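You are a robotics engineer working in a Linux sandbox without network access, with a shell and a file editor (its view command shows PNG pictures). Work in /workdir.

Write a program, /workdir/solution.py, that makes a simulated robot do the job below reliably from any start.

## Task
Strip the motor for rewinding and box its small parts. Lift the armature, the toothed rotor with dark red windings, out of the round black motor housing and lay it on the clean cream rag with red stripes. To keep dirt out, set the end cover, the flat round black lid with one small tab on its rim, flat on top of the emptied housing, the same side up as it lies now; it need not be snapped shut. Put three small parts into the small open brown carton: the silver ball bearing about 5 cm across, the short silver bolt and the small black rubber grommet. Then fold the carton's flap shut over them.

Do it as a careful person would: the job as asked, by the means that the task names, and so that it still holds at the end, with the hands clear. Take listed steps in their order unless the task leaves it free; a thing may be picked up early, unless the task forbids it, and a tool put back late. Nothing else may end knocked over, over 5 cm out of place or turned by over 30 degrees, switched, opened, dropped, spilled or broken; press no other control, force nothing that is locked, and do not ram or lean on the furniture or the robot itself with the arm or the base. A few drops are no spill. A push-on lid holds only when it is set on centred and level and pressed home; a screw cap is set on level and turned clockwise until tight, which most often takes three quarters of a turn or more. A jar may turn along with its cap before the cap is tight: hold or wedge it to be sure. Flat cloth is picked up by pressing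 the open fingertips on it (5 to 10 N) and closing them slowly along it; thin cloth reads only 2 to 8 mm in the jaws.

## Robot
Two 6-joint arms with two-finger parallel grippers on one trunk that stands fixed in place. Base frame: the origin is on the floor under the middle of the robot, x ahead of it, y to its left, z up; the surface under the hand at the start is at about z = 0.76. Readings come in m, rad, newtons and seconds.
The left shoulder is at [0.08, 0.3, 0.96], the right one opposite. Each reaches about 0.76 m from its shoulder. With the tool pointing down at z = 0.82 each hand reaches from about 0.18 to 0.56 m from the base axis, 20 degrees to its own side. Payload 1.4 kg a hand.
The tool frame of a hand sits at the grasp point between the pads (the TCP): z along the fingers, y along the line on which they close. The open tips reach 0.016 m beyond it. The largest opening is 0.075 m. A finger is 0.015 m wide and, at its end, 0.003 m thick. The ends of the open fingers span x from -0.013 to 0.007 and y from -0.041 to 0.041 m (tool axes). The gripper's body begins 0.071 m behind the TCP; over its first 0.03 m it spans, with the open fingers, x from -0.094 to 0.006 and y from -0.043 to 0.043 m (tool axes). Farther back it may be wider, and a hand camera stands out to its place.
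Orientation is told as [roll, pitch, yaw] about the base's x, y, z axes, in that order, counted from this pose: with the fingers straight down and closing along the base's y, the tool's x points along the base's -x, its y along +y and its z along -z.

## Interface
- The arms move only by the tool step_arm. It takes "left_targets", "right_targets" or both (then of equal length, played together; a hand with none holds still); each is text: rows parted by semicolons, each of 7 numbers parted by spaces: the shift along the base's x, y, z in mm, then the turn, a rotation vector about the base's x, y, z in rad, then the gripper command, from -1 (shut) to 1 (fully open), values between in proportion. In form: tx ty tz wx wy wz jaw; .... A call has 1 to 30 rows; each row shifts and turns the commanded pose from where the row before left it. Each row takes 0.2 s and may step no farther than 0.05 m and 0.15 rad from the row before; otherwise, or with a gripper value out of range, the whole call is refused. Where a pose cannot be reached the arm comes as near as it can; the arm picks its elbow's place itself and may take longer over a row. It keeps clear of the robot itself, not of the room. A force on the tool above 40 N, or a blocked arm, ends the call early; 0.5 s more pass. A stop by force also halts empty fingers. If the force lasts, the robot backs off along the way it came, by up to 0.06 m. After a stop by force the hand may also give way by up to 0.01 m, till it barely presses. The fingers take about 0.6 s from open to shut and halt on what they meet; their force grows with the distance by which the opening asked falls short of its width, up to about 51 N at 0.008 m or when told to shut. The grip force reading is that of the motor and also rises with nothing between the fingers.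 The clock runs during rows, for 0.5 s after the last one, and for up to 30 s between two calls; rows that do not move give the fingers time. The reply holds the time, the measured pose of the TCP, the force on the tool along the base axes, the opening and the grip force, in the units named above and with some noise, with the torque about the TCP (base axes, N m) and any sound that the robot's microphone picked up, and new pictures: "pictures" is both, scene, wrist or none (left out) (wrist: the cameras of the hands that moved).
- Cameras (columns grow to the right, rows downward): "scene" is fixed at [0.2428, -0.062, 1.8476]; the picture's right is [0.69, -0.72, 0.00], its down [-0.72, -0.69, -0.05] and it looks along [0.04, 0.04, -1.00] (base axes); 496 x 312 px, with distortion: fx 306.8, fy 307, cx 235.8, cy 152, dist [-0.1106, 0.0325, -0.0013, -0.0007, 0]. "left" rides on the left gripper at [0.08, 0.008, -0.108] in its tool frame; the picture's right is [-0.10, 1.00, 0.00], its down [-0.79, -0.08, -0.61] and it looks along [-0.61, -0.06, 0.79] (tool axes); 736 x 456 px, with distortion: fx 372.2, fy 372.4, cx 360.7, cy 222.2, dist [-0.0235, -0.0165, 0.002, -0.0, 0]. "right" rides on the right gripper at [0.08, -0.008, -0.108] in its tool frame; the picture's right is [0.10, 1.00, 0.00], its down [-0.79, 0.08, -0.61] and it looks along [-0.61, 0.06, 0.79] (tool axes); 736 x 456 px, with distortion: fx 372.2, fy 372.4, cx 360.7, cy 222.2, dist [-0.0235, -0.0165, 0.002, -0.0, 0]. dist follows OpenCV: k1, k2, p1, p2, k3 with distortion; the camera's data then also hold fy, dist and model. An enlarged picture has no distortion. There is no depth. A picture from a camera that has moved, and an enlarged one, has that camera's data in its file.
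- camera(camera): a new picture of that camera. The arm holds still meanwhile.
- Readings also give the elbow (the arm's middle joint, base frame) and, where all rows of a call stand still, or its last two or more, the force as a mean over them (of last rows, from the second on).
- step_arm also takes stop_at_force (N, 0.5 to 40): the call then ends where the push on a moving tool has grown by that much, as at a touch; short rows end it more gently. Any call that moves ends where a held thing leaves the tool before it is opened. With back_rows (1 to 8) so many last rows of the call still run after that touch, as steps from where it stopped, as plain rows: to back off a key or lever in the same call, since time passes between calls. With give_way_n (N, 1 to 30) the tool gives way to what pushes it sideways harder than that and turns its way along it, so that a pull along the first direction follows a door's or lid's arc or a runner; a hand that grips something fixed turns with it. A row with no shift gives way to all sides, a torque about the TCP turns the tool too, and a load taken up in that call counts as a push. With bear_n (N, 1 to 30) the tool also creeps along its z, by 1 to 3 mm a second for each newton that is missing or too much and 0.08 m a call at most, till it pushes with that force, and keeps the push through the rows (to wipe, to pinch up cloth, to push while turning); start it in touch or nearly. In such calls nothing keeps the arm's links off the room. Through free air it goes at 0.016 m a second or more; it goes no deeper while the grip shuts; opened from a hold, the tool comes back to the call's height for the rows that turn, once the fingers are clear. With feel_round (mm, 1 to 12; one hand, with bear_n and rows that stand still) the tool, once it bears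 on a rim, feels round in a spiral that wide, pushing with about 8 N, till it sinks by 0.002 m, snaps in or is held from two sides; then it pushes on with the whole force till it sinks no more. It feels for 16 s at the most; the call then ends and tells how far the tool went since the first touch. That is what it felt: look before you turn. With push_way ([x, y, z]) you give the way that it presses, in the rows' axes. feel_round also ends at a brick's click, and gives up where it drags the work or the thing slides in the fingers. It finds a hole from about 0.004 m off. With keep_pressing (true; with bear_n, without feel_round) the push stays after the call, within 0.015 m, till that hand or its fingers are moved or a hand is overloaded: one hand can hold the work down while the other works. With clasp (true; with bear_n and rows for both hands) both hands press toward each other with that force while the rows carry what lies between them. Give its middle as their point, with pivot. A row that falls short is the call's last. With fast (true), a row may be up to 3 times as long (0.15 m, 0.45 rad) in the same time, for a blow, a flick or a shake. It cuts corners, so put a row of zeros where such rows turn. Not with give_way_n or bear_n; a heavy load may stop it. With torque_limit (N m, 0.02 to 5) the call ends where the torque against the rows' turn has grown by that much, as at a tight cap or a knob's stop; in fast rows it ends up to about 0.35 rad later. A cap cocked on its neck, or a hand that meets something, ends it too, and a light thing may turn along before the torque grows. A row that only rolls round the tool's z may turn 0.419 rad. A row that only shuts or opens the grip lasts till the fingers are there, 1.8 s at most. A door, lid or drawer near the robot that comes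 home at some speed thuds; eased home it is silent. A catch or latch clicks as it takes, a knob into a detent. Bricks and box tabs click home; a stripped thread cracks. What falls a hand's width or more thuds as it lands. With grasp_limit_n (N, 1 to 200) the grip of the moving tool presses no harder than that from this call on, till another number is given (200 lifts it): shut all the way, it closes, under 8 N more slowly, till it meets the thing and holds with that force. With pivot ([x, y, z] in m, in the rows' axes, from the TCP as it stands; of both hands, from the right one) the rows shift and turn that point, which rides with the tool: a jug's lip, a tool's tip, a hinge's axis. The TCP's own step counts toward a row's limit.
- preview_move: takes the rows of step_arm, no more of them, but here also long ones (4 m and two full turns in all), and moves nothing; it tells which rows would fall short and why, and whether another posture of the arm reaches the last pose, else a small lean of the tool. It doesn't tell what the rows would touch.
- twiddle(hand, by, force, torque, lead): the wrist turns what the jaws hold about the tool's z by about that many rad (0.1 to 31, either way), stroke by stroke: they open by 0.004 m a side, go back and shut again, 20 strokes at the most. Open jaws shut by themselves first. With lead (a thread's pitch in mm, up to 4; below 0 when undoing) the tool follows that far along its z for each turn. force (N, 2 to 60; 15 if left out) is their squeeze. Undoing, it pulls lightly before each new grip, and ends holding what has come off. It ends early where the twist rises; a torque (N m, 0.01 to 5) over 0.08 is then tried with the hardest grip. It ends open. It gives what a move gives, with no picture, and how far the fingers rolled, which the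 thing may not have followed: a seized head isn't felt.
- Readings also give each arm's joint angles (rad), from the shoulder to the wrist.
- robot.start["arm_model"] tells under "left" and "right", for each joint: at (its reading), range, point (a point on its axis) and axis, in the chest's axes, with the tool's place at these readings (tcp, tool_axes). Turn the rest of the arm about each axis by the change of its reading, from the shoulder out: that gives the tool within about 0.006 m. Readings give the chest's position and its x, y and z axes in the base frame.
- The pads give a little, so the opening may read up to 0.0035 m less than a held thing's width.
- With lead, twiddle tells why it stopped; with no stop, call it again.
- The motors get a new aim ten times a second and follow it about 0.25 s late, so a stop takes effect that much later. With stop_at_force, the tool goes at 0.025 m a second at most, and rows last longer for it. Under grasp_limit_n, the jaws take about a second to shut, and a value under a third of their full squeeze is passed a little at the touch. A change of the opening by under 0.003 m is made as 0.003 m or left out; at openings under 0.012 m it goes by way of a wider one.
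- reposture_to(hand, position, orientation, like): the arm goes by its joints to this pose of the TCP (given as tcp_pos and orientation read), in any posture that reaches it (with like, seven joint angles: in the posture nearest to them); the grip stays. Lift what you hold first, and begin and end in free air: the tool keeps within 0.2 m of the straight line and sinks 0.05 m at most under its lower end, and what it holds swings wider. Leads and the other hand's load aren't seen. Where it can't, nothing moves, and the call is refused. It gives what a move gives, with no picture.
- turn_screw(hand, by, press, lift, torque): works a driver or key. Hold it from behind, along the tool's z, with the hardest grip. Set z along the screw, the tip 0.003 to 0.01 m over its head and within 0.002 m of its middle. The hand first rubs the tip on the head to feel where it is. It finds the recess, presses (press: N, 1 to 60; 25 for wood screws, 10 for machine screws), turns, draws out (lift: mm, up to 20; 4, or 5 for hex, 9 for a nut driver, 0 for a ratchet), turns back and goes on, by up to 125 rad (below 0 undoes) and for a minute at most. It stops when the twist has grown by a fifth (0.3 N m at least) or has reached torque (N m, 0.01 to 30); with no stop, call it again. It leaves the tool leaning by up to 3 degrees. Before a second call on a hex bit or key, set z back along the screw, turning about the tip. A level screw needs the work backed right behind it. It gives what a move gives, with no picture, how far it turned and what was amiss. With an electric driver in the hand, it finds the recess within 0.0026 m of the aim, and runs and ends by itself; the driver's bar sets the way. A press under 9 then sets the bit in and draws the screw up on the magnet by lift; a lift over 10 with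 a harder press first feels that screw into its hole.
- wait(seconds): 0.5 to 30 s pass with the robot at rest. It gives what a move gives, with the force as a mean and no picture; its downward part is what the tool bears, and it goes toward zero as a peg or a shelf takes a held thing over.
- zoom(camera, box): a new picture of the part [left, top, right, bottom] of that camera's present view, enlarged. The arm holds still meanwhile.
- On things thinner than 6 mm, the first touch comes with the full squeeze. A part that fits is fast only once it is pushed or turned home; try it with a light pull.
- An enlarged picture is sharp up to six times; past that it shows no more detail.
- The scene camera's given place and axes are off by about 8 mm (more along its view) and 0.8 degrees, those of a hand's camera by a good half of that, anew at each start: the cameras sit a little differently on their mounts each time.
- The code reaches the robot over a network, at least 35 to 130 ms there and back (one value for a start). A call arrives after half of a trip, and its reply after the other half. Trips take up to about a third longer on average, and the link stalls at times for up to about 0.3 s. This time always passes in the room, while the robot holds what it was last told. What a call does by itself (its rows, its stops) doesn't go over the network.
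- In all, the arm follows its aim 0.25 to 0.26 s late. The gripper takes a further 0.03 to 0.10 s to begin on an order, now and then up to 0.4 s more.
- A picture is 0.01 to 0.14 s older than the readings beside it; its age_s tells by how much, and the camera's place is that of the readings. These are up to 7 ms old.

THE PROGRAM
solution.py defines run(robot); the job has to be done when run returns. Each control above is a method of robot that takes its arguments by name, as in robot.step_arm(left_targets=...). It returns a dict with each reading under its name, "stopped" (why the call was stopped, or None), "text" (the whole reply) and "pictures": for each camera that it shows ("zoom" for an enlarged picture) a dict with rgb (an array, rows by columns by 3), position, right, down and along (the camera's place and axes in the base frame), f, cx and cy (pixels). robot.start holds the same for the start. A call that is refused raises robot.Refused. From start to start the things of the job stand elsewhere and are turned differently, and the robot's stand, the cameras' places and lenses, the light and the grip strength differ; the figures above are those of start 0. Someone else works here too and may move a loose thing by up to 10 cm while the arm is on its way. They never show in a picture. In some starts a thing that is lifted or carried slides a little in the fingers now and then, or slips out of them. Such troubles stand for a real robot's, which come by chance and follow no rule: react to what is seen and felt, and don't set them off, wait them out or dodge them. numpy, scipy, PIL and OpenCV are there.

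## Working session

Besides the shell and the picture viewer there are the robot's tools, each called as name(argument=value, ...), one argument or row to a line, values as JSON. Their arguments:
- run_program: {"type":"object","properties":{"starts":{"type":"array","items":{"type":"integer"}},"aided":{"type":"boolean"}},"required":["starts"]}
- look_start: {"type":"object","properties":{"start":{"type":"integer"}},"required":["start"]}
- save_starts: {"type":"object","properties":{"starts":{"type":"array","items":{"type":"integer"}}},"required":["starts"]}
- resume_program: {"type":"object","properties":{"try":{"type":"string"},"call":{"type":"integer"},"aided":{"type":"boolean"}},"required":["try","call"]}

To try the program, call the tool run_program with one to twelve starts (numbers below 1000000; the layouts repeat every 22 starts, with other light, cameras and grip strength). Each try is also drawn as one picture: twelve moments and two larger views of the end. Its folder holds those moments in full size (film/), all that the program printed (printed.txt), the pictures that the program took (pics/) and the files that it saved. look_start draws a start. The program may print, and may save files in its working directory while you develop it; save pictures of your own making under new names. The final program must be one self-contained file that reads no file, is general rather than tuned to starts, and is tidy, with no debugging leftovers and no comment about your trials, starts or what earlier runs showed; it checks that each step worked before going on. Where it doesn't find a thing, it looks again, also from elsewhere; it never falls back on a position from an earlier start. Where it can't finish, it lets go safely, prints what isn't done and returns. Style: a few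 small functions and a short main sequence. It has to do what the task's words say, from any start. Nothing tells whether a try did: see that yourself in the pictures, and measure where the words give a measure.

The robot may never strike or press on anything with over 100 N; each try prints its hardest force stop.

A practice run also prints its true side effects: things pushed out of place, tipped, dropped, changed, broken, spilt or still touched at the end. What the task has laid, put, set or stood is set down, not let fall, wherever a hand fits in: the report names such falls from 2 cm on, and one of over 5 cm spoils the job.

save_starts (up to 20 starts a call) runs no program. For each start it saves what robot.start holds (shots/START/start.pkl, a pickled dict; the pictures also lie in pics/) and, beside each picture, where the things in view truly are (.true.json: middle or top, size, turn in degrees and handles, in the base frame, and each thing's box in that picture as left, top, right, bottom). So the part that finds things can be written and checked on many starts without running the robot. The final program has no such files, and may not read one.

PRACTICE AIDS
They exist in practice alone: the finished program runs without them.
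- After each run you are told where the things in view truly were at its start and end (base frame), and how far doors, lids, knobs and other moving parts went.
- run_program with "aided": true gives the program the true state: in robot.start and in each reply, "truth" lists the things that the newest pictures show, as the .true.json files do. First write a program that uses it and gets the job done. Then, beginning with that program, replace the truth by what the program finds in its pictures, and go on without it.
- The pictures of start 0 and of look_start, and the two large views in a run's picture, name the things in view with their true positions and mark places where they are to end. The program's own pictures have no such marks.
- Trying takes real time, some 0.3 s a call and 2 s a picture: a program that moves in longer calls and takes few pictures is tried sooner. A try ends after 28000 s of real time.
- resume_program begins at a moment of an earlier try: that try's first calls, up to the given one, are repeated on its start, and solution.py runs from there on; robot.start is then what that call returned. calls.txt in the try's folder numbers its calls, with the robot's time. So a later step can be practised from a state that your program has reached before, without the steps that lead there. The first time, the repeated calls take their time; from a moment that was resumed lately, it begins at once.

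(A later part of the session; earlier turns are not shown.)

```bash
cd /workdir; mkdir -p dev tmp; cat > dev/truth.py <<'E'
import json,pickle,glob
def truth(s):
    out={}
    for c in ['scene','left','right']:
        for t in json.load(open(f'/workdir/shots/{s}/pics/000_{c}.true.json'))['things']:
            out.setdefault(t['name'],t)
    return out
def start(s): return pickle.load(open(f'/workdir/shots/{s}/start.pkl','rb'))
E
python3 - <<'E'
import sys; sys.path.insert(0,'dev')
from truth import *
import numpy as np
from PIL import Image
for s in range(40):
    t=truth(s); d=start(s)
    print(s, 'cam',d['pictures']['scene']['position'], d['left_tcp_pos'], d['chest position'])
    for n in ['motor armature','motor housing','motor end cover','clean cream rag','old bearing','short bolt','rubber grommet','small open carton','carton flap']:
        if n in t:
            x=t[n]; print('   ',n,x['centre'],x.get('size'),x.get('yaw'),x.get('tilt'),x.get('foot_top_z'),x.get('now',''),x.get('axis',''),x.get('pivot',''))
        else: print('   ',n,'MISSING')
    if s>23: break
E
```

```text
0 cam [ 0.2428 -0.062   1.8476] [0.3976, 0.3005, 0.886] [-0.0001, -0.0001, 0.9601]
    motor armature [0.43, 0.23, 0.797] [0.08, 0.08, 0.066] -90.0 0 [0.764, 0.83]   
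    motor housing [0.43, 0.224, 0.783] [0.108, 0.113, 0.046] -90.0 0 [0.76, 0.806]   
    motor end cover [0.471, 0.05, 0.774] [0.097, 0.12, 0.029] -90.0 0 [0.76, 0.789]   
    clean cream rag [0.373, 0.438, 0.761] None None None None   
    old bearing [0.323, 0.235, 0.767] [0.052, 0.052, 0.015] 167.0 0 [0.76, 0.775]   
    short bolt [0.324, 0.165, 0.764] [0.018, 0.011, 0.009] -77.0 8 [0.758, 0.77]   
    rubber grommet [0.238, 0.114, 0.771] [0.026, 0.026, 0.022] -132.0 0 [0.76, 0.782]   
    small open carton [0.336, -0.17, 0.817] [0.11, 0.085, 0.115] 10.0 0 [0.76, 0.875]   
    carton flap [0.325, -0.104, 0.881] None None None None 11.7 [0.99, 0.17, 0.0] [0.329, -0.128, 0.876]
1 cam [-5.0000e-04 -7.9400e-02  1.7732e+00] [0.3976, 0.2978, 0.8846] [0.0001, 0.0001, 0.9599]
    motor armature [0.48, 0.18, 0.797] [0.08, 0.08, 0.066] -90.0 0 [0.764, 0.83]   
    motor housing [0.48, 0.174, 0.783] [0.108, 0.113, 0.046] -90.0 0 [0.76, 0.806]   
    motor end cover [0.521, 0.0, 0.774] [0.097, 0.12, 0.029] -90.0 0 [0.76, 0.789]   
    clean cream rag [0.423, 0.388, 0.761] None None None None   
    old bearing [0.321, 0.185, 0.767] [0.052, 0.052, 0.015] -121.0 0 [0.76, 0.775]   
    short bolt [0.394, 0.071, 0.764] [0.018, 0.011, 0.009] 155.0 8 [0.758, 0.77]   
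    rubber grommet [0.395, 0.009, 0.771] [0.026, 0.026, 0.022] -77.0 0 [0.76, 0.782]   
    small open carton [0.324, -0.103, 0.817] [0.11, 0.085, 0.115] 101.0 0 [0.76, 0.875]   
    carton flap [0.258, -0.116, 0.881] None None None None 11.7 [-0.19, 0.98, 0.0] [0.282, -0.111, 0.876]
2 cam [ 0.0346 -0.0694  1.8198] [0.3938, 0.3006, 0.8889] [0.0001, 0.0001, 0.9599]
    motor armature [0.48, 0.23, 0.797] [0.08, 0.08, 0.066] -90.0 0 [0.764, 0.83]   
    motor housing [0.48, 0.224, 0.783] [0.108, 0.113, 0.046] -90.0 0 [0.76, 0.806]   
    motor end cover [0.461, 0.004, 0.774] [0.097, 0.12, 0.029] 180.0 0 [0.76, 0.789]   
    clean cream rag [0.423, 0.438, 0.761] None None None None   
    old bearing [0.333, 0.287, 0.767] [0.052, 0.052, 0.015] 124.0 0 [0.76, 0.775]   
    short bolt MISSING
    rubber grommet [0.38, 0.01, 0.771] [0.026, 0.026, 0.022] -144.0 0 [0.76, 0.782]   
    small open carton [0.402, -0.218, 0.817] [0.11, 0.085, 0.115] 5.0 0 [0.76, 0.875]   
    carton flap [0.396, -0.151, 0.881] None None None None 11.7 [1.0, 0.09, 0.0] [0.398, -0.176, 0.876]
3 cam [-0.0258 -0.0353  1.7965] [0.3985, 0.2991, 0.8846] [0.0001, 0.0001, 0.9598]
    motor armature [0.43, 0.18, 0.797] [0.08, 0.08, 0.066] -90.0 0 [0.764, 0.83]   
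    motor housing [0.43, 0.174, 0.783] [0.108, 0.113, 0.046] -90.0 0 [0.76, 0.806]   
    motor end cover [0.471, 0.0, 0.774] [0.097, 0.12, 0.029] -90.0 0 [0.76, 0.789]   
    clean cream rag [0.373, 0.388, 0.761] None None None None   
    old bearing [0.286, 0.226, 0.767] [0.052, 0.052, 0.015] 50.0 0 [0.76, 0.775]   
    short bolt MISSING
    rubber grommet [0.279, -0.074, 0.771] [0.026, 0.026, 0.022] 39.0 0 [0.76, 0.782]   
    small open carton [0.368, -0.24, 0.817] [0.11, 0.085, 0.115] -134.0 0 [0.76, 0.875]   
    carton flap [0.416, -0.287, 0.881] None None None None 11.7 [-0.7, -0.72, 0.0] [0.398, -0.27, 0.876]
4 cam [0.6391 0.0307 1.822 ] [0.3976, 0.3004, 0.8852] [0.0001, -0.0002, 0.96]
    motor armature [0.53, 0.23, 0.797] [0.08, 0.08, 0.066] -90.0 0 [0.764, 0.83]   
    motor housing [0.53, 0.224, 0.783] [0.108, 0.113, 0.046] -90.0 0 [0.76, 0.806]   
    motor end cover [0.571, 0.05, 0.774] [0.097, 0.12, 0.029] -90.0 0 [0.76, 0.789]   
    clean cream rag [0.473, 0.438, 0.761] None None None None   
    old bearing [0.397, 0.284, 0.767] [0.052, 0.052, 0.015] -44.0 0 [0.76, 0.775]   
    short bolt [0.381, 0.197, 0.764] [0.018, 0.011, 0.009] -26.0 8 [0.758, 0.77]   
    rubber grommet [0.521, 0.133, 0.771] [0.026, 0.026, 0.022] -173.0 0 [0.76, 0.782]   
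    small open carton [0.38, -0.122, 0.817] [0.11, 0.085, 0.115] 124.0 0 [0.76, 0.875]   
    carton flap [0.325, -0.16, 0.881] None None None None 11.7 [-0.56, 0.83, 0.0] [0.345, -0.146, 0.876]
5 cam [ 0.1991 -0.0515  1.8508] [0.3972, 0.2991, 0.8855] [0.0, -0.0, 0.96]
    motor armature [0.48, 0.23, 0.797] [0.08, 0.08, 0.066] -90.0 0 [0.764, 0.83]   
    motor housing [0.48, 0.224, 0.783] [0.108, 0.113, 0.046] -90.0 0 [0.76, 0.806]   
    motor end cover [0.455, 0.065, 0.774] [0.097, 0.12, 0.029] -10.0 0 [0.76, 0.789]   
    clean cream rag [0.423, 0.438, 0.761] None None None None   
    old bearing [0.308, 0.238, 0.767] [0.052, 0.052, 0.015] 107.0 0 [0.76, 0.775]   
    short bolt [0.386, 0.262, 0.764] [0.018, 0.011, 0.009] 59.0 8 [0.758, 0.77]   
    rubber grommet [0.284, 0.044, 0.771] [0.026, 0.026, 0.022] -20.0 0 [0.76, 0.782]   
    small open carton [0.339, -0.125, 0.817] [0.11, 0.085, 0.115] -134.0 0 [0.76, 0.875]   
    carton flap [0.387, -0.172, 0.881] None None None None 11.7 [-0.7, -0.72, 0.0] [0.369, -0.155, 0.876]
6 cam [0.2035 0.1769 1.8393] [0.3974, 0.3007, 0.8842] [0.0, 0.0002, 0.96]
    motor armature [0.48, 0.23, 0.797] [0.08, 0.08, 0.066] -90.0 0 [0.764, 0.83]   
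    motor housing [0.48, 0.224, 0.783] [0.108, 0.113, 0.046] -90.0 0 [0.76, 0.806]   
    motor end cover [0.438, 0.054, 0.774] [0.097, 0.12, 0.029] -171.0 0 [0.76, 0.789]   
    clean cream rag [0.423, 0.438, 0.761] None None None None   
    old bearing [0.371, 0.208, 0.767] [0.052, 0.052, 0.015] -2.0 0 [0.76, 0.775]   
    short bolt [0.447, 0.14, 0.764] [0.018, 0.011, 0.009] -1.0 8 [0.758, 0.77]   
    rubber grommet [0.314, 0.087, 0.771] [0.026, 0.026, 0.022] -163.0 0 [0.76, 0.782]   
    small open carton [0.42, -0.124, 0.817] [0.11, 0.085, 0.115] -94.0 0 [0.76, 0.875]   
    carton flap [0.487, -0.128, 0.881] None None None None 11.7 [-0.06, -1.0, 0.0] [0.462, -0.127, 0.876]
7 cam [ 0.2281 -0.2644  1.8021] [0.3965, 0.3004, 0.8851] [0.0001, 0.0001, 0.9598]
    motor armature [0.43, 0.23, 0.797] [0.08, 0.08, 0.066] -90.0 0 [0.764, 0.83]   
    motor housing [0.43, 0.224, 0.783] [0.108, 0.113, 0.046] -90.0 0 [0.76, 0.806]   
    motor end cover [0.471, 0.05, 0.774] [0.097, 0.12, 0.029] -90.0 0 [0.76, 0.789]   
    clean cream rag [0.373, 0.438, 0.761] None None None None   
    old bearing [0.257, 0.299, 0.767] [0.052, 0.052, 0.015] 37.0 0 [0.76, 0.775]   
    short bolt MISSING
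    rubber grommet [0.287, 0.112, 0.771] [0.026, 0.026, 0.022] -16.0 0 [0.76, 0.782]   
    small open carton [0.388, -0.13, 0.817] [0.11, 0.085, 0.115] 155.0 0 [0.76, 0.875]   
    carton flap [0.36, -0.191, 0.881] None None None None 11.7 [-0.91, 0.42, 0.0] [0.37, -0.168, 0.876]
8 cam [0.3546 0.2079 2.2027] [0.3959, 0.3033, 0.8858] [0.0, 0.0001, 0.96]
    motor armature [0.43, 0.23, 0.797] [0.08, 0.08, 0.066] -90.0 0 [0.764, 0.83]   
    motor housing [0.43, 0.224, 0.783] [0.108, 0.113, 0.046] -90.0 0 [0.76, 0.806]   
    motor end cover [0.471, 0.05, 0.774] [0.097, 0.12, 0.029] -90.0 0 [0.76, 0.789]   
    clean cream rag [0.373, 0.438, 0.761] None None None None   
    old bearing [0.263, 0.215, 0.767] [0.052, 0.052, 0.015] 178.0 0 [0.76, 0.775]   
    short bolt MISSING
    rubber grommet [0.369, 0.103, 0.771] [0.026, 0.026, 0.022] -171.0 0 [0.76, 0.782]   
    small open carton [0.319, -0.186, 0.817] [0.11, 0.085, 0.115] 66.0 0 [0.76, 0.875]   
    carton flap [0.258, -0.159, 0.881] None None None None 11.7 [0.41, 0.91, 0.0] [0.28, -0.169, 0.876]
9 cam [ 0.1182 -0.1627  1.7938] [0.3991, 0.2989, 0.8852] [0.0, 0.0, 0.9599]
    motor armature [0.48, 0.23, 0.797] [0.08, 0.08, 0.066] -90.0 0 [0.764, 0.83]   
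    motor housing [0.48, 0.224, 0.783] [0.108, 0.113, 0.046] -90.0 0 [0.76, 0.806]   
    motor end cover [0.521, 0.05, 0.774] [0.097, 0.12, 0.029] -90.0 0 [0.76, 0.789]   
    clean cream rag [0.423, 0.438, 0.761] None None None None   
    old bearing [0.298, 0.201, 0.767] [0.052, 0.052, 0.015] 126.0 0 [0.76, 0.775]   
    short bolt [0.369, 0.175, 0.764] [0.018, 0.011, 0.009] -111.0 8 [0.758, 0.77]   
    rubber grommet [0.306, 0.014, 0.771] [0.026, 0.026, 0.022] -110.0 0 [0.76, 0.782]   
    small open carton [0.411, -0.139, 0.817] [0.11, 0.085, 0.115] -85.0 0 [0.76, 0.875]   
    carton flap [0.478, -0.133, 0.881] None None None None 11.7 [0.09, -1.0, 0.0] [0.453, -0.135, 0.876]
10 cam [ 0.1261 -0.0689  1.8386] [0.3974, 0.3017, 0.8852] [0.0, -0.0001, 0.9596]
    motor armature [0.48, 0.23, 0.797] [0.08, 0.08, 0.066] -90.0 0 [0.764, 0.83]   
    motor housing [0.48, 0.224, 0.783] [0.108, 0.113, 0.046] -90.0 0 [0.76, 0.806]   
    motor end cover [0.521, 0.05, 0.774] [0.097, 0.12, 0.029] -90.0 0 [0.76, 0.789]   
    clean cream rag [0.423, 0.438, 0.761] None None None None   
    old bearing [0.311, 0.164, 0.767] [0.052, 0.052, 0.015] -11.0 0 [0.76, 0.775]   
    short bolt MISSING
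    rubber grommet [0.372, 0.131, 0.771] [0.026, 0.026, 0.022] 168.0 0 [0.76, 0.782]   
    small open carton [0.356, -0.098, 0.817] [0.11, 0.085, 0.115] 122.0 0 [0.76, 0.875]   
    carton flap [0.299, -0.133, 0.881] None None None None 11.7 [-0.53, 0.85, 0.0] [0.32, -0.121, 0.876]
11 cam [ 0.3798 -0.173   1.8241] [0.3977, 0.3027, 0.8871] [0.0001, 0.0, 0.9602]
    motor armature [0.43, 0.23, 0.797] [0.08, 0.08, 0.066] -90.0 0 [0.764, 0.83]   
    motor housing [0.43, 0.224, 0.783] [0.108, 0.113, 0.046] -90.0 0 [0.76, 0.806]   
    motor end cover [0.396, 0.051, 0.774] [0.097, 0.12, 0.029] -3.0 0 [0.76, 0.789]   
    clean cream rag [0.373, 0.438, 0.761] None None None None   
    old bearing [0.321, 0.297, 0.767] [0.052, 0.052, 0.015] -116.0 0 [0.76, 0.775]   
    short bolt MISSING
    rubber grommet [0.299, 0.113, 0.771] [0.026, 0.026, 0.022] 80.0 0 [0.76, 0.782]   
    small open carton [0.381, -0.108, 0.817] [0.11, 0.085, 0.115] 122.0 0 [0.76, 0.875]   
    carton flap [0.324, -0.144, 0.881] None None None None 11.7 [-0.53, 0.85, 0.0] [0.345, -0.131, 0.876]
12 cam [-0.0098 -0.1307  1.7879] [0.3969, 0.2999, 0.8849] [0.0, -0.0001, 0.9599]
    motor armature [0.43, 0.23, 0.797] [0.08, 0.08, 0.066] -90.0 0 [0.764, 0.83]   
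    motor housing [0.43, 0.224, 0.783] [0.108, 0.113, 0.046] -90.0 0 [0.76, 0.806]   
    motor end cover [0.418, 0.065, 0.774] [0.097, 0.12, 0.029] 3.0 0 [0.76, 0.789]   
    clean cream rag [0.373, 0.438, 0.761] None None None None   
    old bearing [0.254, 0.282, 0.767] [0.052, 0.052, 0.015] -85.0 0 [0.76, 0.775]   
    short bolt [0.327, 0.164, 0.764] [0.018, 0.011, 0.009] -80.0 8 [0.758, 0.77]   
    rubber grommet [0.245, 0.087, 0.771] [0.026, 0.026, 0.022] -128.0 0 [0.76, 0.782]   
    small open carton [0.396, -0.222, 0.817] [0.11, 0.085, 0.115] 168.0 0 [0.76, 0.875]   
    carton flap [0.382, -0.288, 0.881] None None None None 11.2 [-0.98, 0.21, 0.0] [0.387, -0.264, 0.876]
13 cam [ 0.348  -0.2712  1.7958] [0.3974, 0.2998, 0.8855] [0.0001, 0.0001, 0.96]
    motor armature [0.43, 0.23, 0.797] [0.08, 0.08, 0.066] -90.0 0 [0.764, 0.83]   
    motor housing [0.43, 0.224, 0.783] [0.108, 0.113, 0.046] -90.0 0 [0.76, 0.806]   
    motor end cover [0.373, -0.008, 0.774] [0.097, 0.12, 0.029] -109.0 0 [0.76, 0.789]   
    clean cream rag [0.373, 0.438, 0.761] None None None None   
    old bearing [0.314, 0.237, 0.767] [0.052, 0.052, 0.015] -156.0 0 [0.76, 0.775]   
    short bolt MISSING
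    rubber grommet [0.384, 0.119, 0.771] [0.026, 0.026, 0.022] -98.0 0 [0.76, 0.782]   
    small open carton [0.276, -0.165, 0.817] [0.11, 0.085, 0.115] -3.0 0 [0.76, 0.875]   
    carton flap [0.279, -0.098, 0.881] None None None None 11.7 [1.0, -0.05, 0.0] [0.278, -0.123, 0.876]
14 cam [ 0.2766 -0.1933  1.8207] [0.3988, 0.3031, 0.8876] [0.0002, -0.0001, 0.96]
    motor armature [0.43, 0.18, 0.797] [0.08, 0.08, 0.066] -90.0 0 [0.764, 0.83]   
    motor housing [0.43, 0.174, 0.783] [0.108, 0.113, 0.046] -90.0 0 [0.76, 0.806]   
    motor end cover [0.388, -0.007, 0.774] [0.097, 0.12, 0.029] 161.0 0 [0.76, 0.789]   
    clean cream rag [0.373, 0.388, 0.761] None None None None   
    old bearing [0.285, 0.142, 0.767] [0.052, 0.052, 0.015] 58.0 0 [0.76, 0.775]   
    short bolt MISSING
    rubber grommet [0.365, 0.092, 0.771] [0.026, 0.026, 0.022] -6.0 0 [0.76, 0.782]   
    small open carton [0.403, -0.233, 0.817] [0.11, 0.085, 0.115] 179.0 0 [0.76, 0.875]   
    carton flap [0.402, -0.301, 0.879] None None None None 8.0 [-1.0, 0.02, 0.0] [0.402, -0.276, 0.876]
15 cam [ 0.2772 -0.2659  1.7947] [0.3977, 0.2995, 0.8847] [0.0001, 0.0001, 0.9599]
    motor armature [0.43, 0.23, 0.797] [0.08, 0.08, 0.066] -90.0 0 [0.764, 0.83]   
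    motor housing [0.43, 0.224, 0.783] [0.108, 0.113, 0.046] -90.0 0 [0.76, 0.806]   
    motor end cover [0.471, 0.05, 0.774] [0.097, 0.12, 0.029] -90.0 0 [0.76, 0.789]   
    clean cream rag [0.373, 0.438, 0.761] None None None None   
    old bearing [0.306, 0.235, 0.767] [0.052, 0.052, 0.015] -65.0 0 [0.76, 0.775]   
    short bolt [0.431, 0.147, 0.764] [0.018, 0.011, 0.009] -48.0 8 [0.758, 0.77]   
    rubber grommet [0.257, 0.165, 0.771] [0.026, 0.026, 0.022] 136.0 0 [0.76, 0.782]   
    small open carton [0.307, -0.104, 0.817] [0.11, 0.085, 0.115] -178.0 0 [0.76, 0.875]   
    carton flap [0.309, -0.171, 0.881] None None None None 11.7 [-1.0, -0.03, 0.0] [0.308, -0.146, 0.876]
16 cam [ 0.2209 -0.2642  1.7932] [0.3988, 0.299, 0.8902] [-0.0001, 0.0, 0.9601]
    motor armature [0.43, 0.23, 0.797] [0.08, 0.08, 0.066] -90.0 0 [0.764, 0.83]   
    motor housing [0.43, 0.224, 0.783] [0.108, 0.113, 0.046] -90.0 0 [0.76, 0.806]   
    motor end cover [0.398, 0.071, 0.774] [0.097, 0.12, 0.029] -14.0 0 [0.76, 0.789]   
    clean cream rag [0.373, 0.438, 0.761] None None None None   
    old bearing [0.325, 0.234, 0.767] [0.052, 0.052, 0.015] -95.0 0 [0.76, 0.775]   
    short bolt [0.345, 0.181, 0.764] [0.018, 0.011, 0.009] -58.0 8 [0.758, 0.77]   
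    rubber grommet [0.253, -0.007, 0.771] [0.026, 0.026, 0.022] 176.0 0 [0.76, 0.782]   
    small open carton [0.328, -0.137, 0.817] [0.11, 0.085, 0.115] -25.0 0 [0.76, 0.875]   
    carton flap [0.357, -0.076, 0.881] None None None None 11.7 [0.9, -0.43, 0.0] [0.346, -0.099, 0.876]
17 cam [ 0.3862 -0.1841  1.8134] [0.3981, 0.3023, 0.8853] [-0.0001, 0.0001, 0.9601]
    motor armature [0.43, 0.23, 0.797] [0.08, 0.08, 0.066] -90.0 0 [0.764, 0.83]   
    motor housing [0.43, 0.224, 0.783] [0.108, 0.113, 0.046] -90.0 0 [0.76, 0.806]   
    motor end cover [0.471, 0.05, 0.774] [0.097, 0.12, 0.029] -90.0 0 [0.76, 0.789]   
    clean cream rag [0.373, 0.438, 0.761] None None None None   
    old bearing [0.263, 0.241, 0.767] [0.052, 0.052, 0.015] -74.0 0 [0.76, 0.775]   
    short bolt MISSING
    rubber grommet [0.35, 0.004, 0.771] [0.026, 0.026, 0.022] -82.0 0 [0.76, 0.782]   
    small open carton [0.371, -0.16, 0.817] [0.11, 0.085, 0.115] 62.0 0 [0.76, 0.875]   
    carton flap [0.312, -0.128, 0.881] None None None None 11.7 [0.47, 0.88, 0.0] [0.334, -0.14, 0.876]
18 cam [0.3444 0.2311 1.8383] [0.3929, 0.3002, 0.8925] [-0.0001, 0.0001, 0.9599]
    motor armature [0.48, 0.23, 0.797] [0.08, 0.08, 0.066] -90.0 0 [0.764, 0.83]   
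    motor housing [0.48, 0.224, 0.783] [0.108, 0.113, 0.046] -90.0 0 [0.76, 0.806]   
    motor end cover [0.521, 0.05, 0.774] [0.097, 0.12, 0.029] -90.0 0 [0.76, 0.789]   
    clean cream rag [0.423, 0.438, 0.761] None None None None   
    old bearing [0.363, 0.264, 0.767] [0.052, 0.052, 0.015] -128.0 0 [0.76, 0.775]   
    short bolt [0.476, 0.121, 0.764] [0.018, 0.011, 0.009] 28.0 8 [0.758, 0.77]   
    rubber grommet [0.421, 0.002, 0.771] [0.026, 0.026, 0.022] -7.0 0 [0.76, 0.782]   
    small open carton [0.461, -0.19, 0.817] [0.11, 0.085, 0.115] -72.0 0 [0.76, 0.875]   
    carton flap [0.525, -0.169, 0.881] None None None None 11.7 [0.31, -0.95, 0.0] [0.501, -0.177, 0.876]
19 cam [ 0.1987 -0.1492  1.8294] [0.3966, 0.301, 0.8866] [0.0, -0.0, 0.9601]
    motor armature [0.43, 0.23, 0.797] [0.08, 0.08, 0.066] -90.0 0 [0.764, 0.83]   
    motor housing [0.43, 0.224, 0.783] [0.108, 0.113, 0.046] -90.0 0 [0.76, 0.806]   
    motor end cover [0.471, 0.05, 0.774] [0.097, 0.12, 0.029] -90.0 0 [0.76, 0.789]   
    clean cream rag [0.373, 0.438, 0.761] None None None None   
    old bearing [0.242, 0.234, 0.767] [0.052, 0.052, 0.015] 104.0 0 [0.76, 0.775]   
    short bolt [0.344, 0.264, 0.764] [0.018, 0.011, 0.009] 1.0 8 [0.758, 0.77]   
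    rubber grommet [0.317, -0.005, 0.771] [0.026, 0.026, 0.022] 155.0 0 [0.76, 0.782]   
    small open carton [0.284, -0.173, 0.817] [0.11, 0.085, 0.115] -29.0 0 [0.76, 0.875]   
    carton flap [0.317, -0.115, 0.881] None None None None 11.7 [0.87, -0.49, 0.0] [0.305, -0.136, 0.876]
20 cam [ 0.2308 -0.0603  1.8594] [0.3942, 0.3004, 0.8901] [-0.0001, 0.0001, 0.96]
    motor armature [0.43, 0.23, 0.797] [0.08, 0.08, 0.066] -90.0 0 [0.764, 0.83]   
    motor housing [0.43, 0.224, 0.783] [0.108, 0.113, 0.046] -90.0 0 [0.76, 0.806]   
    motor end cover [0.416, 0.058, 0.774] [0.097, 0.12, 0.029] -3.0 0 [0.76, 0.789]   
    clean cream rag [0.373, 0.438, 0.761] None None None None   
    old bearing [0.243, 0.177, 0.767] [0.052, 0.052, 0.015] 172.0 0 [0.76, 0.775]   
    short bolt MISSING
    rubber grommet [0.26, 0.061, 0.771] [0.026, 0.026, 0.022] -135.0 0 [0.76, 0.782]   
    small open carton [0.28, -0.092, 0.817] [0.11, 0.085, 0.115] 163.0 0 [0.76, 0.875]   
    carton flap [0.261, -0.156, 0.881] None None None None 11.7 [-0.96, 0.29, 0.0] [0.268, -0.133, 0.876]
21 cam [ 0.0575 -0.1588  1.7835] [0.3975, 0.3007, 0.885] [-0.0, 0.0002, 0.96]
    motor armature [0.43, 0.18, 0.797] [0.08, 0.08, 0.066] -90.0 0 [0.764, 0.83]   
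    motor housing [0.43, 0.174, 0.783] [0.108, 0.113, 0.046] -90.0 0 [0.76, 0.806]   
    motor end cover [0.471, 0.0, 0.774] [0.097, 0.12, 0.029] -90.0 0 [0.76, 0.789]   
    clean cream rag [0.373, 0.388, 0.761] None None None None   
    old bearing [0.314, 0.189, 0.767] [0.052, 0.052, 0.015] 76.0 0 [0.76, 0.775]   
    short bolt [0.33, 0.122, 0.764] [0.018, 0.011, 0.009] -43.0 8 [0.758, 0.77]   
    rubber grommet [0.322, 0.064, 0.771] [0.026, 0.026, 0.022] -84.0 0 [0.76, 0.782]   
    small open carton [0.292, -0.163, 0.817] [0.11, 0.085, 0.115] -19.0 0 [0.76, 0.875]   
    carton flap [0.314, -0.1, 0.881] None None None None 11.7 [0.94, -0.33, 0.0] [0.306, -0.123, 0.876]
22 cam [ 0.4007 -0.2744  1.7832] [0.3973, 0.2998, 0.884] [-0.0, 0.0, 0.9598]
    motor armature [0.43, 0.23, 0.797] [0.08, 0.08, 0.066] -90.0 0 [0.764, 0.83]   
    motor housing [0.43, 0.224, 0.783] [0.108, 0.113, 0.046] -90.0 0 [0.76, 0.806]   
    motor end cover [0.471, 0.05, 0.774] [0.097, 0.12, 0.029] -90.0 0 [0.76, 0.789]   
    clean cream rag [0.373, 0.438, 0.761] None None None None   
    old bearing [0.323, 0.235, 0.767] [0.052, 0.052, 0.015] 167.0 0 [0.76, 0.775]   
    short bolt [0.324, 0.165, 0.764] [0.018, 0.011, 0.009] -77.0 8 [0.758, 0.77]   
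    rubber grommet [0.238, 0.114, 0.771] [0.026, 0.026, 0.022] -132.0 0 [0.76, 0.782]   
    small open carton [0.336, -0.17, 0.817] [0.11, 0.085, 0.115] 10.0 0 [0.76, 0.875]   
    carton flap [0.325, -0.104, 0.881] None None None None 11.7 [0.99, 0.17, 0.0] [0.329, -0.128, 0.876]
23 cam [ 0.1508 -0.1141  1.8152] [0.3975, 0.3025, 0.8853] [-0.0001, 0.0, 0.96]
    motor armature [0.48, 0.18, 0.797] [0.08, 0.08, 0.066] -90.0 0 [0.764, 0.83]   
    motor housing [0.48, 0.174, 0.783] [0.108, 0.113, 0.046] -90.0 0 [0.76, 0.806]   
    motor end cover [0.521, 0.0, 0.774] [0.097, 0.12, 0.029] -90.0 0 [0.76, 0.789]   
    clean cream rag [0.423, 0.388, 0.761] None None None None   
    old bearing [0.321, 0.185, 0.767] [0.052, 0.052, 0.015] -121.0 0 [0.76, 0.775]   
    short bolt [0.394, 0.071, 0.764] [0.018, 0.011, 0.009] 155.0 8 [0.758, 0.77]   
    rubber grommet [0.395, 0.009, 0.771] [0.026, 0.026, 0.022] -77.0 0 [0.76, 0.782]   
    small open carton [0.324, -0.103, 0.817] [0.11, 0.085, 0.115] 101.0 0 [0.76, 0.875]   
    carton flap [0.258, -0.116, 0.881] None None None None 11.7 [-0.19, 0.98, 0.0] [0.282, -0.111, 0.876]
24 cam [ 0.0902 -0.1479  1.818 ] [0.3939, 0.3028, 0.8897] [0.0001, 0.0001, 0.96]
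    motor armature [0.48, 0.23, 0.797] [0.08, 0.08, 0.066] -90.0 0 [0.764, 0.83]   
    motor housing [0.48, 0.224, 0.783] [0.108, 0.113, 0.046] -90.0 0 [0.76, 0.806]   
    motor end cover [0.461, 0.004, 0.774] [0.097, 0.12, 0.029] 180.0 0 [0.76, 0.789]   
    clean cream rag [0.423, 0.438, 0.761] None None None None   
    old bearing [0.333, 0.287, 0.767] [0.052, 0.052, 0.015] 124.0 0 [0.76, 0.775]   
    short bolt MISSING
    rubber grommet [0.38, 0.01, 0.771] [0.026, 0.026, 0.022] -144.0 0 [0.76, 0.782]   
    small open carton [0.402, -0.218, 0.817] [0.11, 0.085, 0.115] 5.0 0 [0.76, 0.875]   
    carton flap [0.396, -0.151, 0.881] None None None None 11.7 [1.0, 0.09, 0.0] [0.398, -0.176, 0.876]
```

```bash
cd /workdir; python3 - <<'E'
import sys; sys.path.insert(0,'dev')
from truth import *
import numpy as np, cv2
from PIL import Image
for k in range(4):
    ims=[start(s)['pictures']['scene']['rgb'] for s in range(6*k,6*k+6)]
    ims=[cv2.resize(i,None,fx=1.6,fy=1.6,interpolation=cv2.INTER_CUBIC) for i in ims]
    Image.fromarray(np.vstack([np.hstack(ims[i:i+2]) for i in (0,2,4)])).save(f'tmp/m{k}.png')
E
```

```text
(no output)
```

View /workdir/tmp/m0.png

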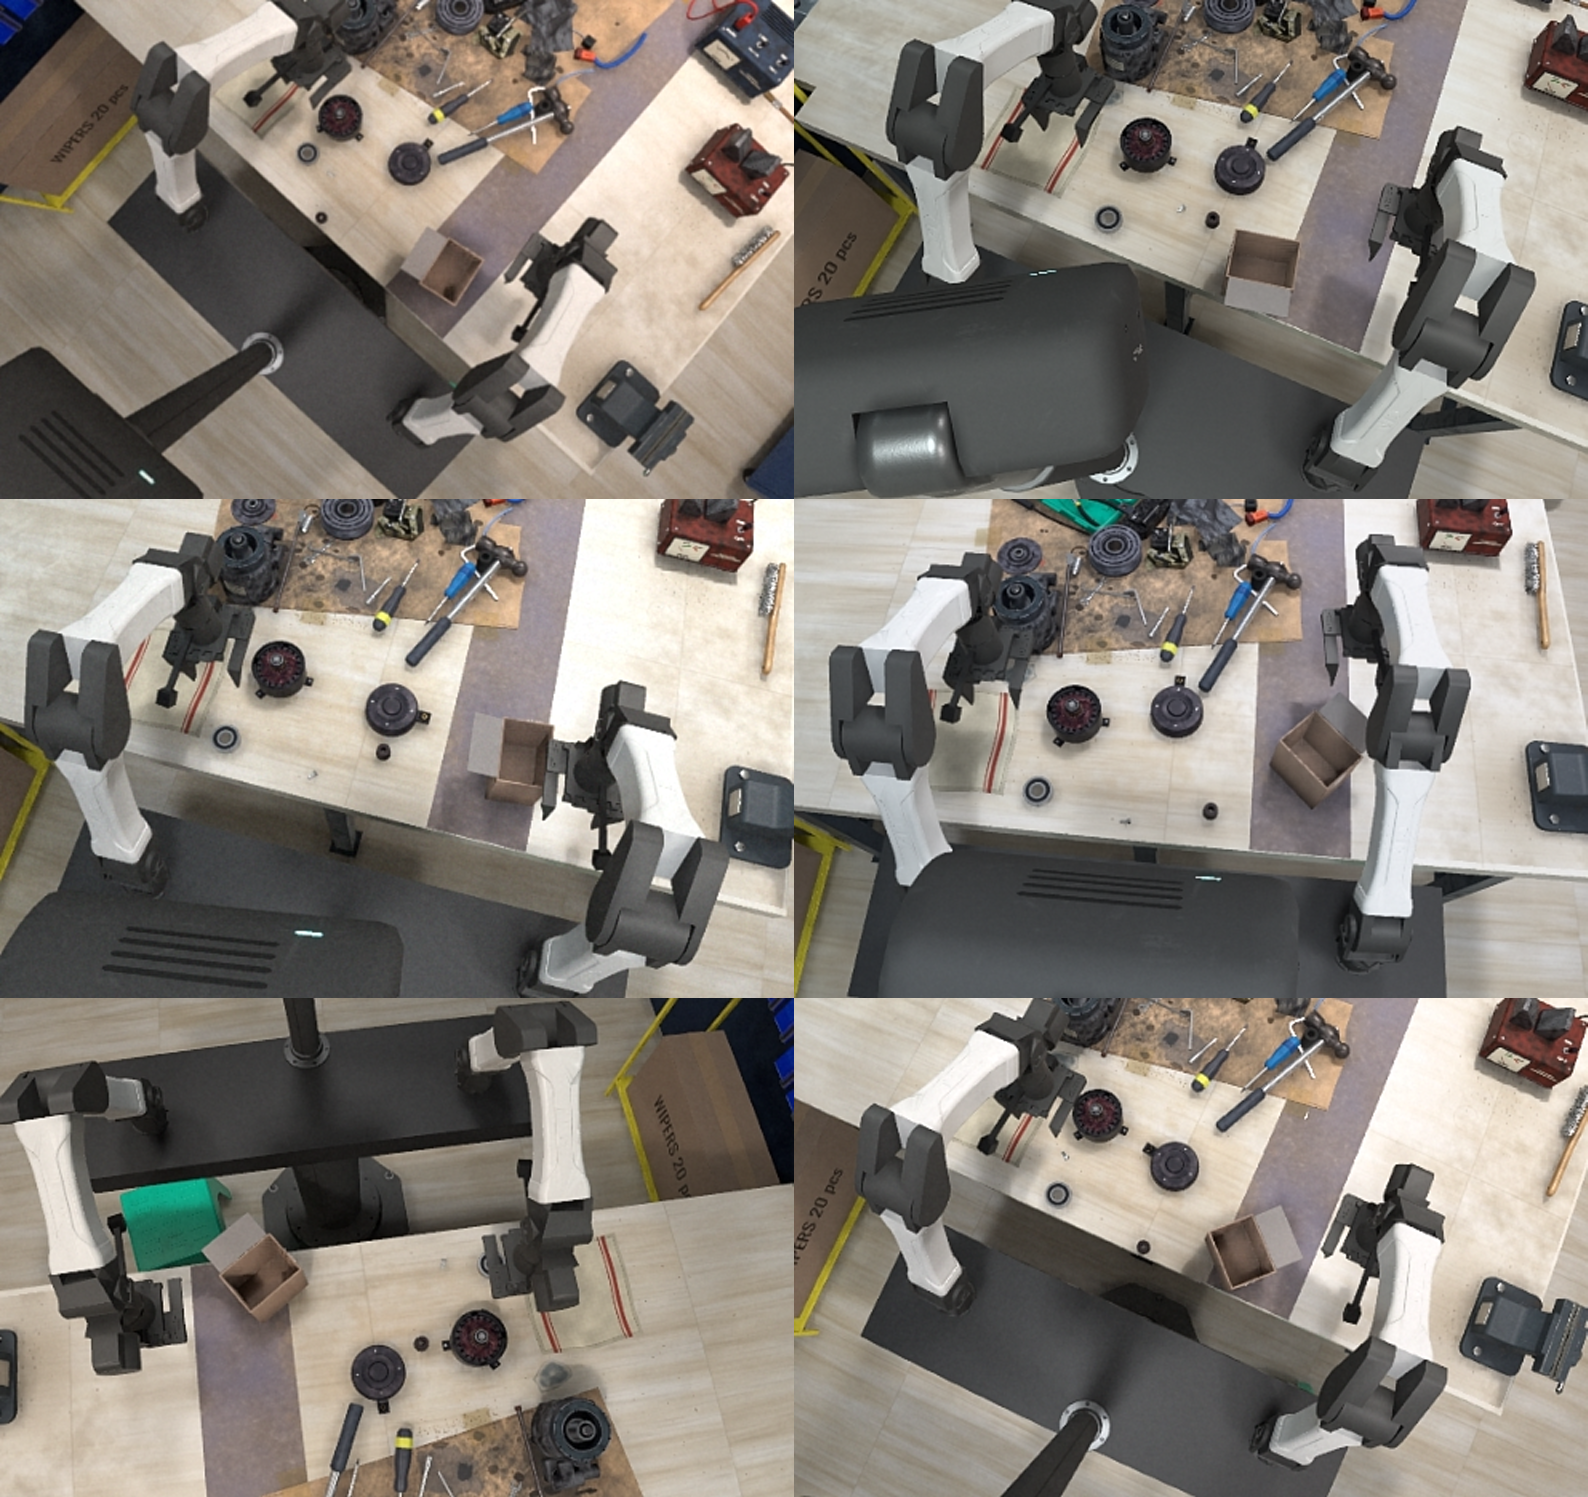

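View /workdir/tmp/m1.png

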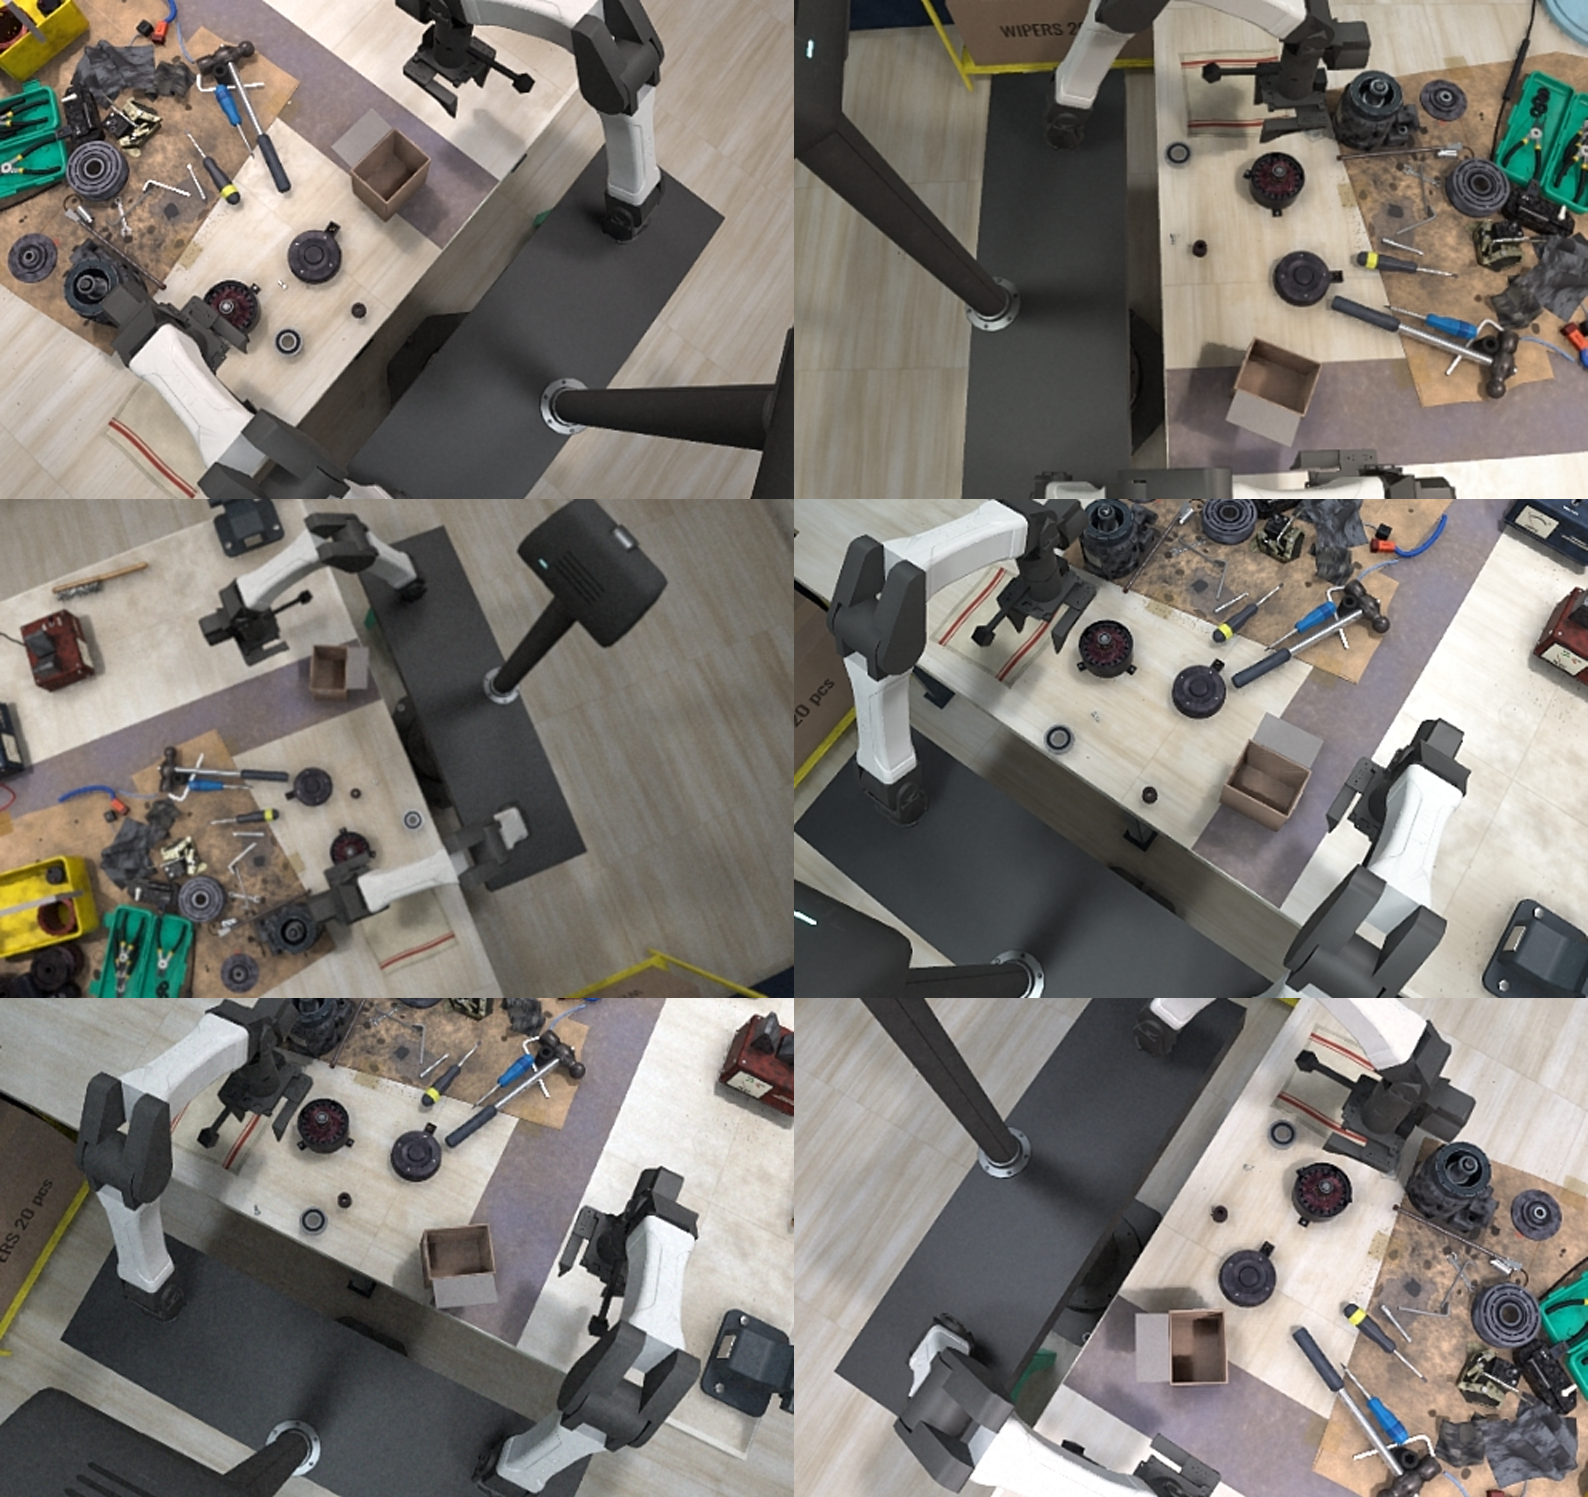

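```bash
cd /workdir; cat > solution.py <<'E'
import numpy as np, pickle, time, os, sys
from scipy.spatial.transform import Rotation as Rot
def run(robot):
    print(os.getcwd(), sys.version, [a for a in dir(robot) if not a.startswith('_')])
    tr={t['name']:t for t in robot.start['truth']} if isinstance(robot.start['truth'],list) else robot.start['truth']
    print(robot.start['truth'])
    for n in ['motor housing','motor end cover','old bearing','rubber grommet','small open carton']:
        b=tr[n]['box']; cx,cy=(b[0]+b[2])/2,(b[1]+b[3])/2
        t=time.time()
        r=robot.zoom(camera='scene',box=[int(cx-41),int(cy-26),int(cx+41),int(cy+26)])
        p=r['pictures']['zoom']
        print(n,time.time()-t,{a:(b if a!='rgb' else b.shape) for a,b in p.items()}); print(r['text'])
    r=robot.step_arm(left_targets='0 0 40 0 0 0 1;0 0 40 0 0 0 1;0 -40 0 0 0 0 1;0 -40 0 0 0 0 1',pictures='both')
    print(r['text']); print(r.keys())
    r=robot.zoom(camera='left',box=[200,100,520,300])
    print(r['text'])
    p=r['pictures']['zoom']
    print({a:(b if a!='rgb' else b.shape) for a,b in p.items()})
    r=robot.preview_move(left_targets='0 -400 0 0 0 0 1')
    print(r)
E
```

```text
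(no output)
```

run_program(
  starts=[0],
  aided=true,
)

```text
start 0: the program crashed; ended at 0 s after 0 calls; force stops 0; side effects: none; picture: runs/004_start0/film.png
truly, at the start (base frame, m): motor armature middle [0.43, 0.23, 0.797], turned -90.0 degrees; clean cream rag middle [0.373, 0.438, 0.761], its own corners [[0.266, 0.535, 0.761], [0.275, 0.338, 0.761], [0.473, 0.345, 0.762], [0.465, 0.542, 0.761]], 100% lying open; motor end cover middle [0.471, 0.05, 0.774], turned -90.0 degrees; motor housing middle [0.43, 0.224, 0.783], turned -90.0 degrees; old bearing middle [0.323, 0.235, 0.767], turned 167.0 degrees; small open carton middle [0.336, -0.17, 0.817], turned 10.0 degrees; rubber grommet middle [0.238, 0.114, 0.771], turned -132.0 degrees; short bolt middle [0.324, 0.165, 0.764], turned -77.0 degrees; carton flap middle [0.325, -0.104, 0.881], turned to 11.7 degrees (shut 180.0, open 0.0); air-con compressor middle [0.622, 0.345, 0.833], turned -90.0 degrees; small pry bar middle [0.675, 0.291, 0.767], turned 4.0 degrees; grey screwdriver middle [0.648, 0.061, 0.776], turned -13.0 degrees; extension bar middle [0.648, 0.101, 0.768], turned -22.0 degrees; small spanner middle [0.71, 0.238, 0.765], turned -30.0 degrees; small hex key middle [0.715, 0.215, 0.766], turned -92.0 degrees; medium hex key middle [0.679, 0.151, 0.766], turned -160.0 degrees
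truly, at the end (base frame, m): motor armature middle [0.43, 0.23, 0.797], turned -90.0 degrees; clean cream rag middle [0.373, 0.438, 0.761], its own corners [[0.266, 0.535, 0.761], [0.275, 0.338, 0.761], [0.473, 0.345, 0.762], [0.465, 0.542, 0.761]], 100% lying open; motor end cover middle [0.471, 0.05, 0.774], turned -90.0 degrees; motor housing middle [0.43, 0.224, 0.783], turned -90.0 degrees; old bearing middle [0.323, 0.235, 0.767], turned 167.0 degrees; small open carton middle [0.336, -0.17, 0.817], turned 10.0 degrees; rubber grommet middle [0.238, 0.114, 0.771], turned -132.0 degrees; short bolt middle [0.324, 0.165, 0.764], turned -77.0 degrees; carton flap middle [0.325, -0.104, 0.881], turned to 11.7 degrees (shut 180.0, open 0.0); air-con compressor middle [0.622, 0.345, 0.833], turned -90.0 degrees; small pry bar middle [0.675, 0.291, 0.767], turned 4.0 degrees; grey screwdriver middle [0.648, 0.061, 0.776], turned -13.0 degrees; extension bar middle [0.648, 0.101, 0.768], turned -22.0 degrees; small spanner middle [0.71, 0.238, 0.765], turned -30.0 degrees; small hex key middle [0.715, 0.215, 0.766], turned -92.0 degrees; medium hex key middle [0.679, 0.151, 0.766], turned -160.0 degrees
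truly, parts that move: carton flap turns from 180 (shut) to 0 (open) degrees: 11.7 at the start, 11.7 to 11.7 on the way, 11.7 at the end
.762], [0.465, 0.542, 0.761]], 'lies_open': 1.0}, {'name': 'motor end cover', 'centre': [0.471, 0.05, 0.774], 'size': [0.097, 0.12, 0.029], 'yaw': -90.0, 'tilt': 0, 'foot_top_z': [0.76, 0.789]}, {'name': 'motor housing', 'centre': [0.43, 0.224, 0.783], 'size': [0.108, 0.113, 0.046], 'yaw': -90.0, 'tilt': 0, 'foot_top_z': [0.76, 0.806]}, {'name': 'old bearing', 'centre': [0.323, 0.235, 0.767], 'size': [0.052, 0.052, 0.015], 'yaw': 167.0, 'tilt': 0, 'foot_top_z': [0.76, 0.775]}, {'name': 'small open carton', 'centre': [0.336, -0.17, 0.817], 'size': [0.11, 0.085, 0.115], 'yaw': 10.0, 'tilt': 0, 'foot_top_z': [0.76, 0.875]}, {'name': 'rubber grommet', 'centre': [0.238, 0.114, 0.771], 'size': [0.026, 0.026, 0.022], 'yaw': -132.0, 'tilt': 0, 'foot_top_z': [0.76, 0.782]}, {'name': 'short bolt', 'centre': [0.324, 0.165, 0.764], 'size': [0.018, 0.011, 0.009], 'yaw': -77.0, 'tilt': 8, 'foot_top_z': [0.758, 0.77]}, {'name': 'carton flap', 'centre': [0.325, -0.104, 0.881], 'moves': 'turns', 'axis': [0.99, 0.17, 0.0], 'pivot': [0.329, -0.128, 0.876], 'now': 11.7, 'shut_open': [180.0, 0.0]}, {'name': 'air-con compressor', 'centre': [0.622, 0.345, 0.833], 'size': [0.108, 0.139, 0.14], 'yaw': -90.0, 'tilt': 0, 'foot_top_z': [0.763, 0.903]}, {'name': 'small pry bar', 'centre': [0.675, 0.291, 0.767], 'size': [0.246, 0.016, 0.009], 'yaw': 4.0, 'tilt': 0, 'foot_top_z': [0.763, 0.772]}, {'name': 'grey screwdriver', 'centre': [0.648, 0.061, 0.776], 'size': [0.178, 0.03, 0.026], 'yaw': -13.0, 'tilt': 0, 'foot_top_z': [0.763, 0.789]}, {'name': 'extension bar', 'centre': [0.648, 0.101, 0.768], 'size': [0.077, 0.013, 0.011], 'yaw': -22.0, 'tilt': 2, 'foot_top_z':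 [0.761, 0.775]}, {'name': 'small spanner', 'centre': [0.71, 0.238, 0.765], 'size': [0.079, 0.019, 0.004], 'yaw': -30.0, 'tilt': 0, 'foot_top_z': [0.763, 0.767]}, {'name': 'small hex key', 'centre': [0.715, 0.215, 0.766], 'size': [0.099, 0.024, 0.005], 'yaw': -92.0, 'tilt': 14, 'foot_top_z': [0.758, 0.774]}, {'name': 'medium hex key', 'centre': [0.679, 0.151, 0.766], 'size': [0.09, 0.025, 0.006], 'yaw': -160.0, 'tilt': 0, 'foot_top_z': [0.763, 0.769]}]
Traceback (most recent call last):
  File "solution.py", line 8, in run
    b=tr[n]['box']; cx,cy=(b[0]+b[2])/2,(b[1]+b[3])/2
      ~~~~~^^^^^^^
KeyError: 'box'
```

```bash
cd /workdir; cat > solution.py <<'E'
import numpy as np, pickle, time, os, sys
from scipy.spatial.transform import Rotation as Rot
def proj(p,X):
    d=np.array(X)-p['position']; x,y=d@p['right']/(d@p['along']),d@p['down']/(d@p['along'])
    k=p['dist']; r2=x*x+y*y; s=1+k[0]*r2+k[1]*r2*r2
    return p['f']*x*s+p['cx'],p['f']*y*s+p['cy']
def run(robot):
    print(os.getcwd())
    tr={t['name']:t for t in robot.start['truth']}
    for n in ['motor housing','motor end cover','old bearing','short bolt','small open carton']:
        cx,cy=proj(robot.start['pictures']['scene'],tr[n]['centre'])
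        t=time.time()
        r=robot.zoom(camera='scene',box=[int(cx-41),int(cy-26),int(cx+41),int(cy+26)])
        p=r['pictures']['zoom']
        print(n,time.time()-t,{a:(b if a!='rgb' else b.shape) for a,b in p.items()}); print(r['text'][:300])
    r=robot.step_arm(left_targets='0 0 40 0 0 0 1;0 0 40 0 0 0 1;0 -40 0 0 0 0 1;0 -40 0 0 0 0 1',pictures='both')
    print(r['text'][:1000]); print(r.keys())
    r=robot.zoom(camera='left',box=[200,100,520,300])
    p=r['pictures']['zoom']
    print({a:(b if a!='rgb' else b.shape) for a,b in p.items()})
    r=robot.preview_move(left_targets='0 -600 0 0 0 0 1')
    print(r['text'][:600]); print(r.keys())
    print('.'*1500)
E
```

```text
(no output)
```

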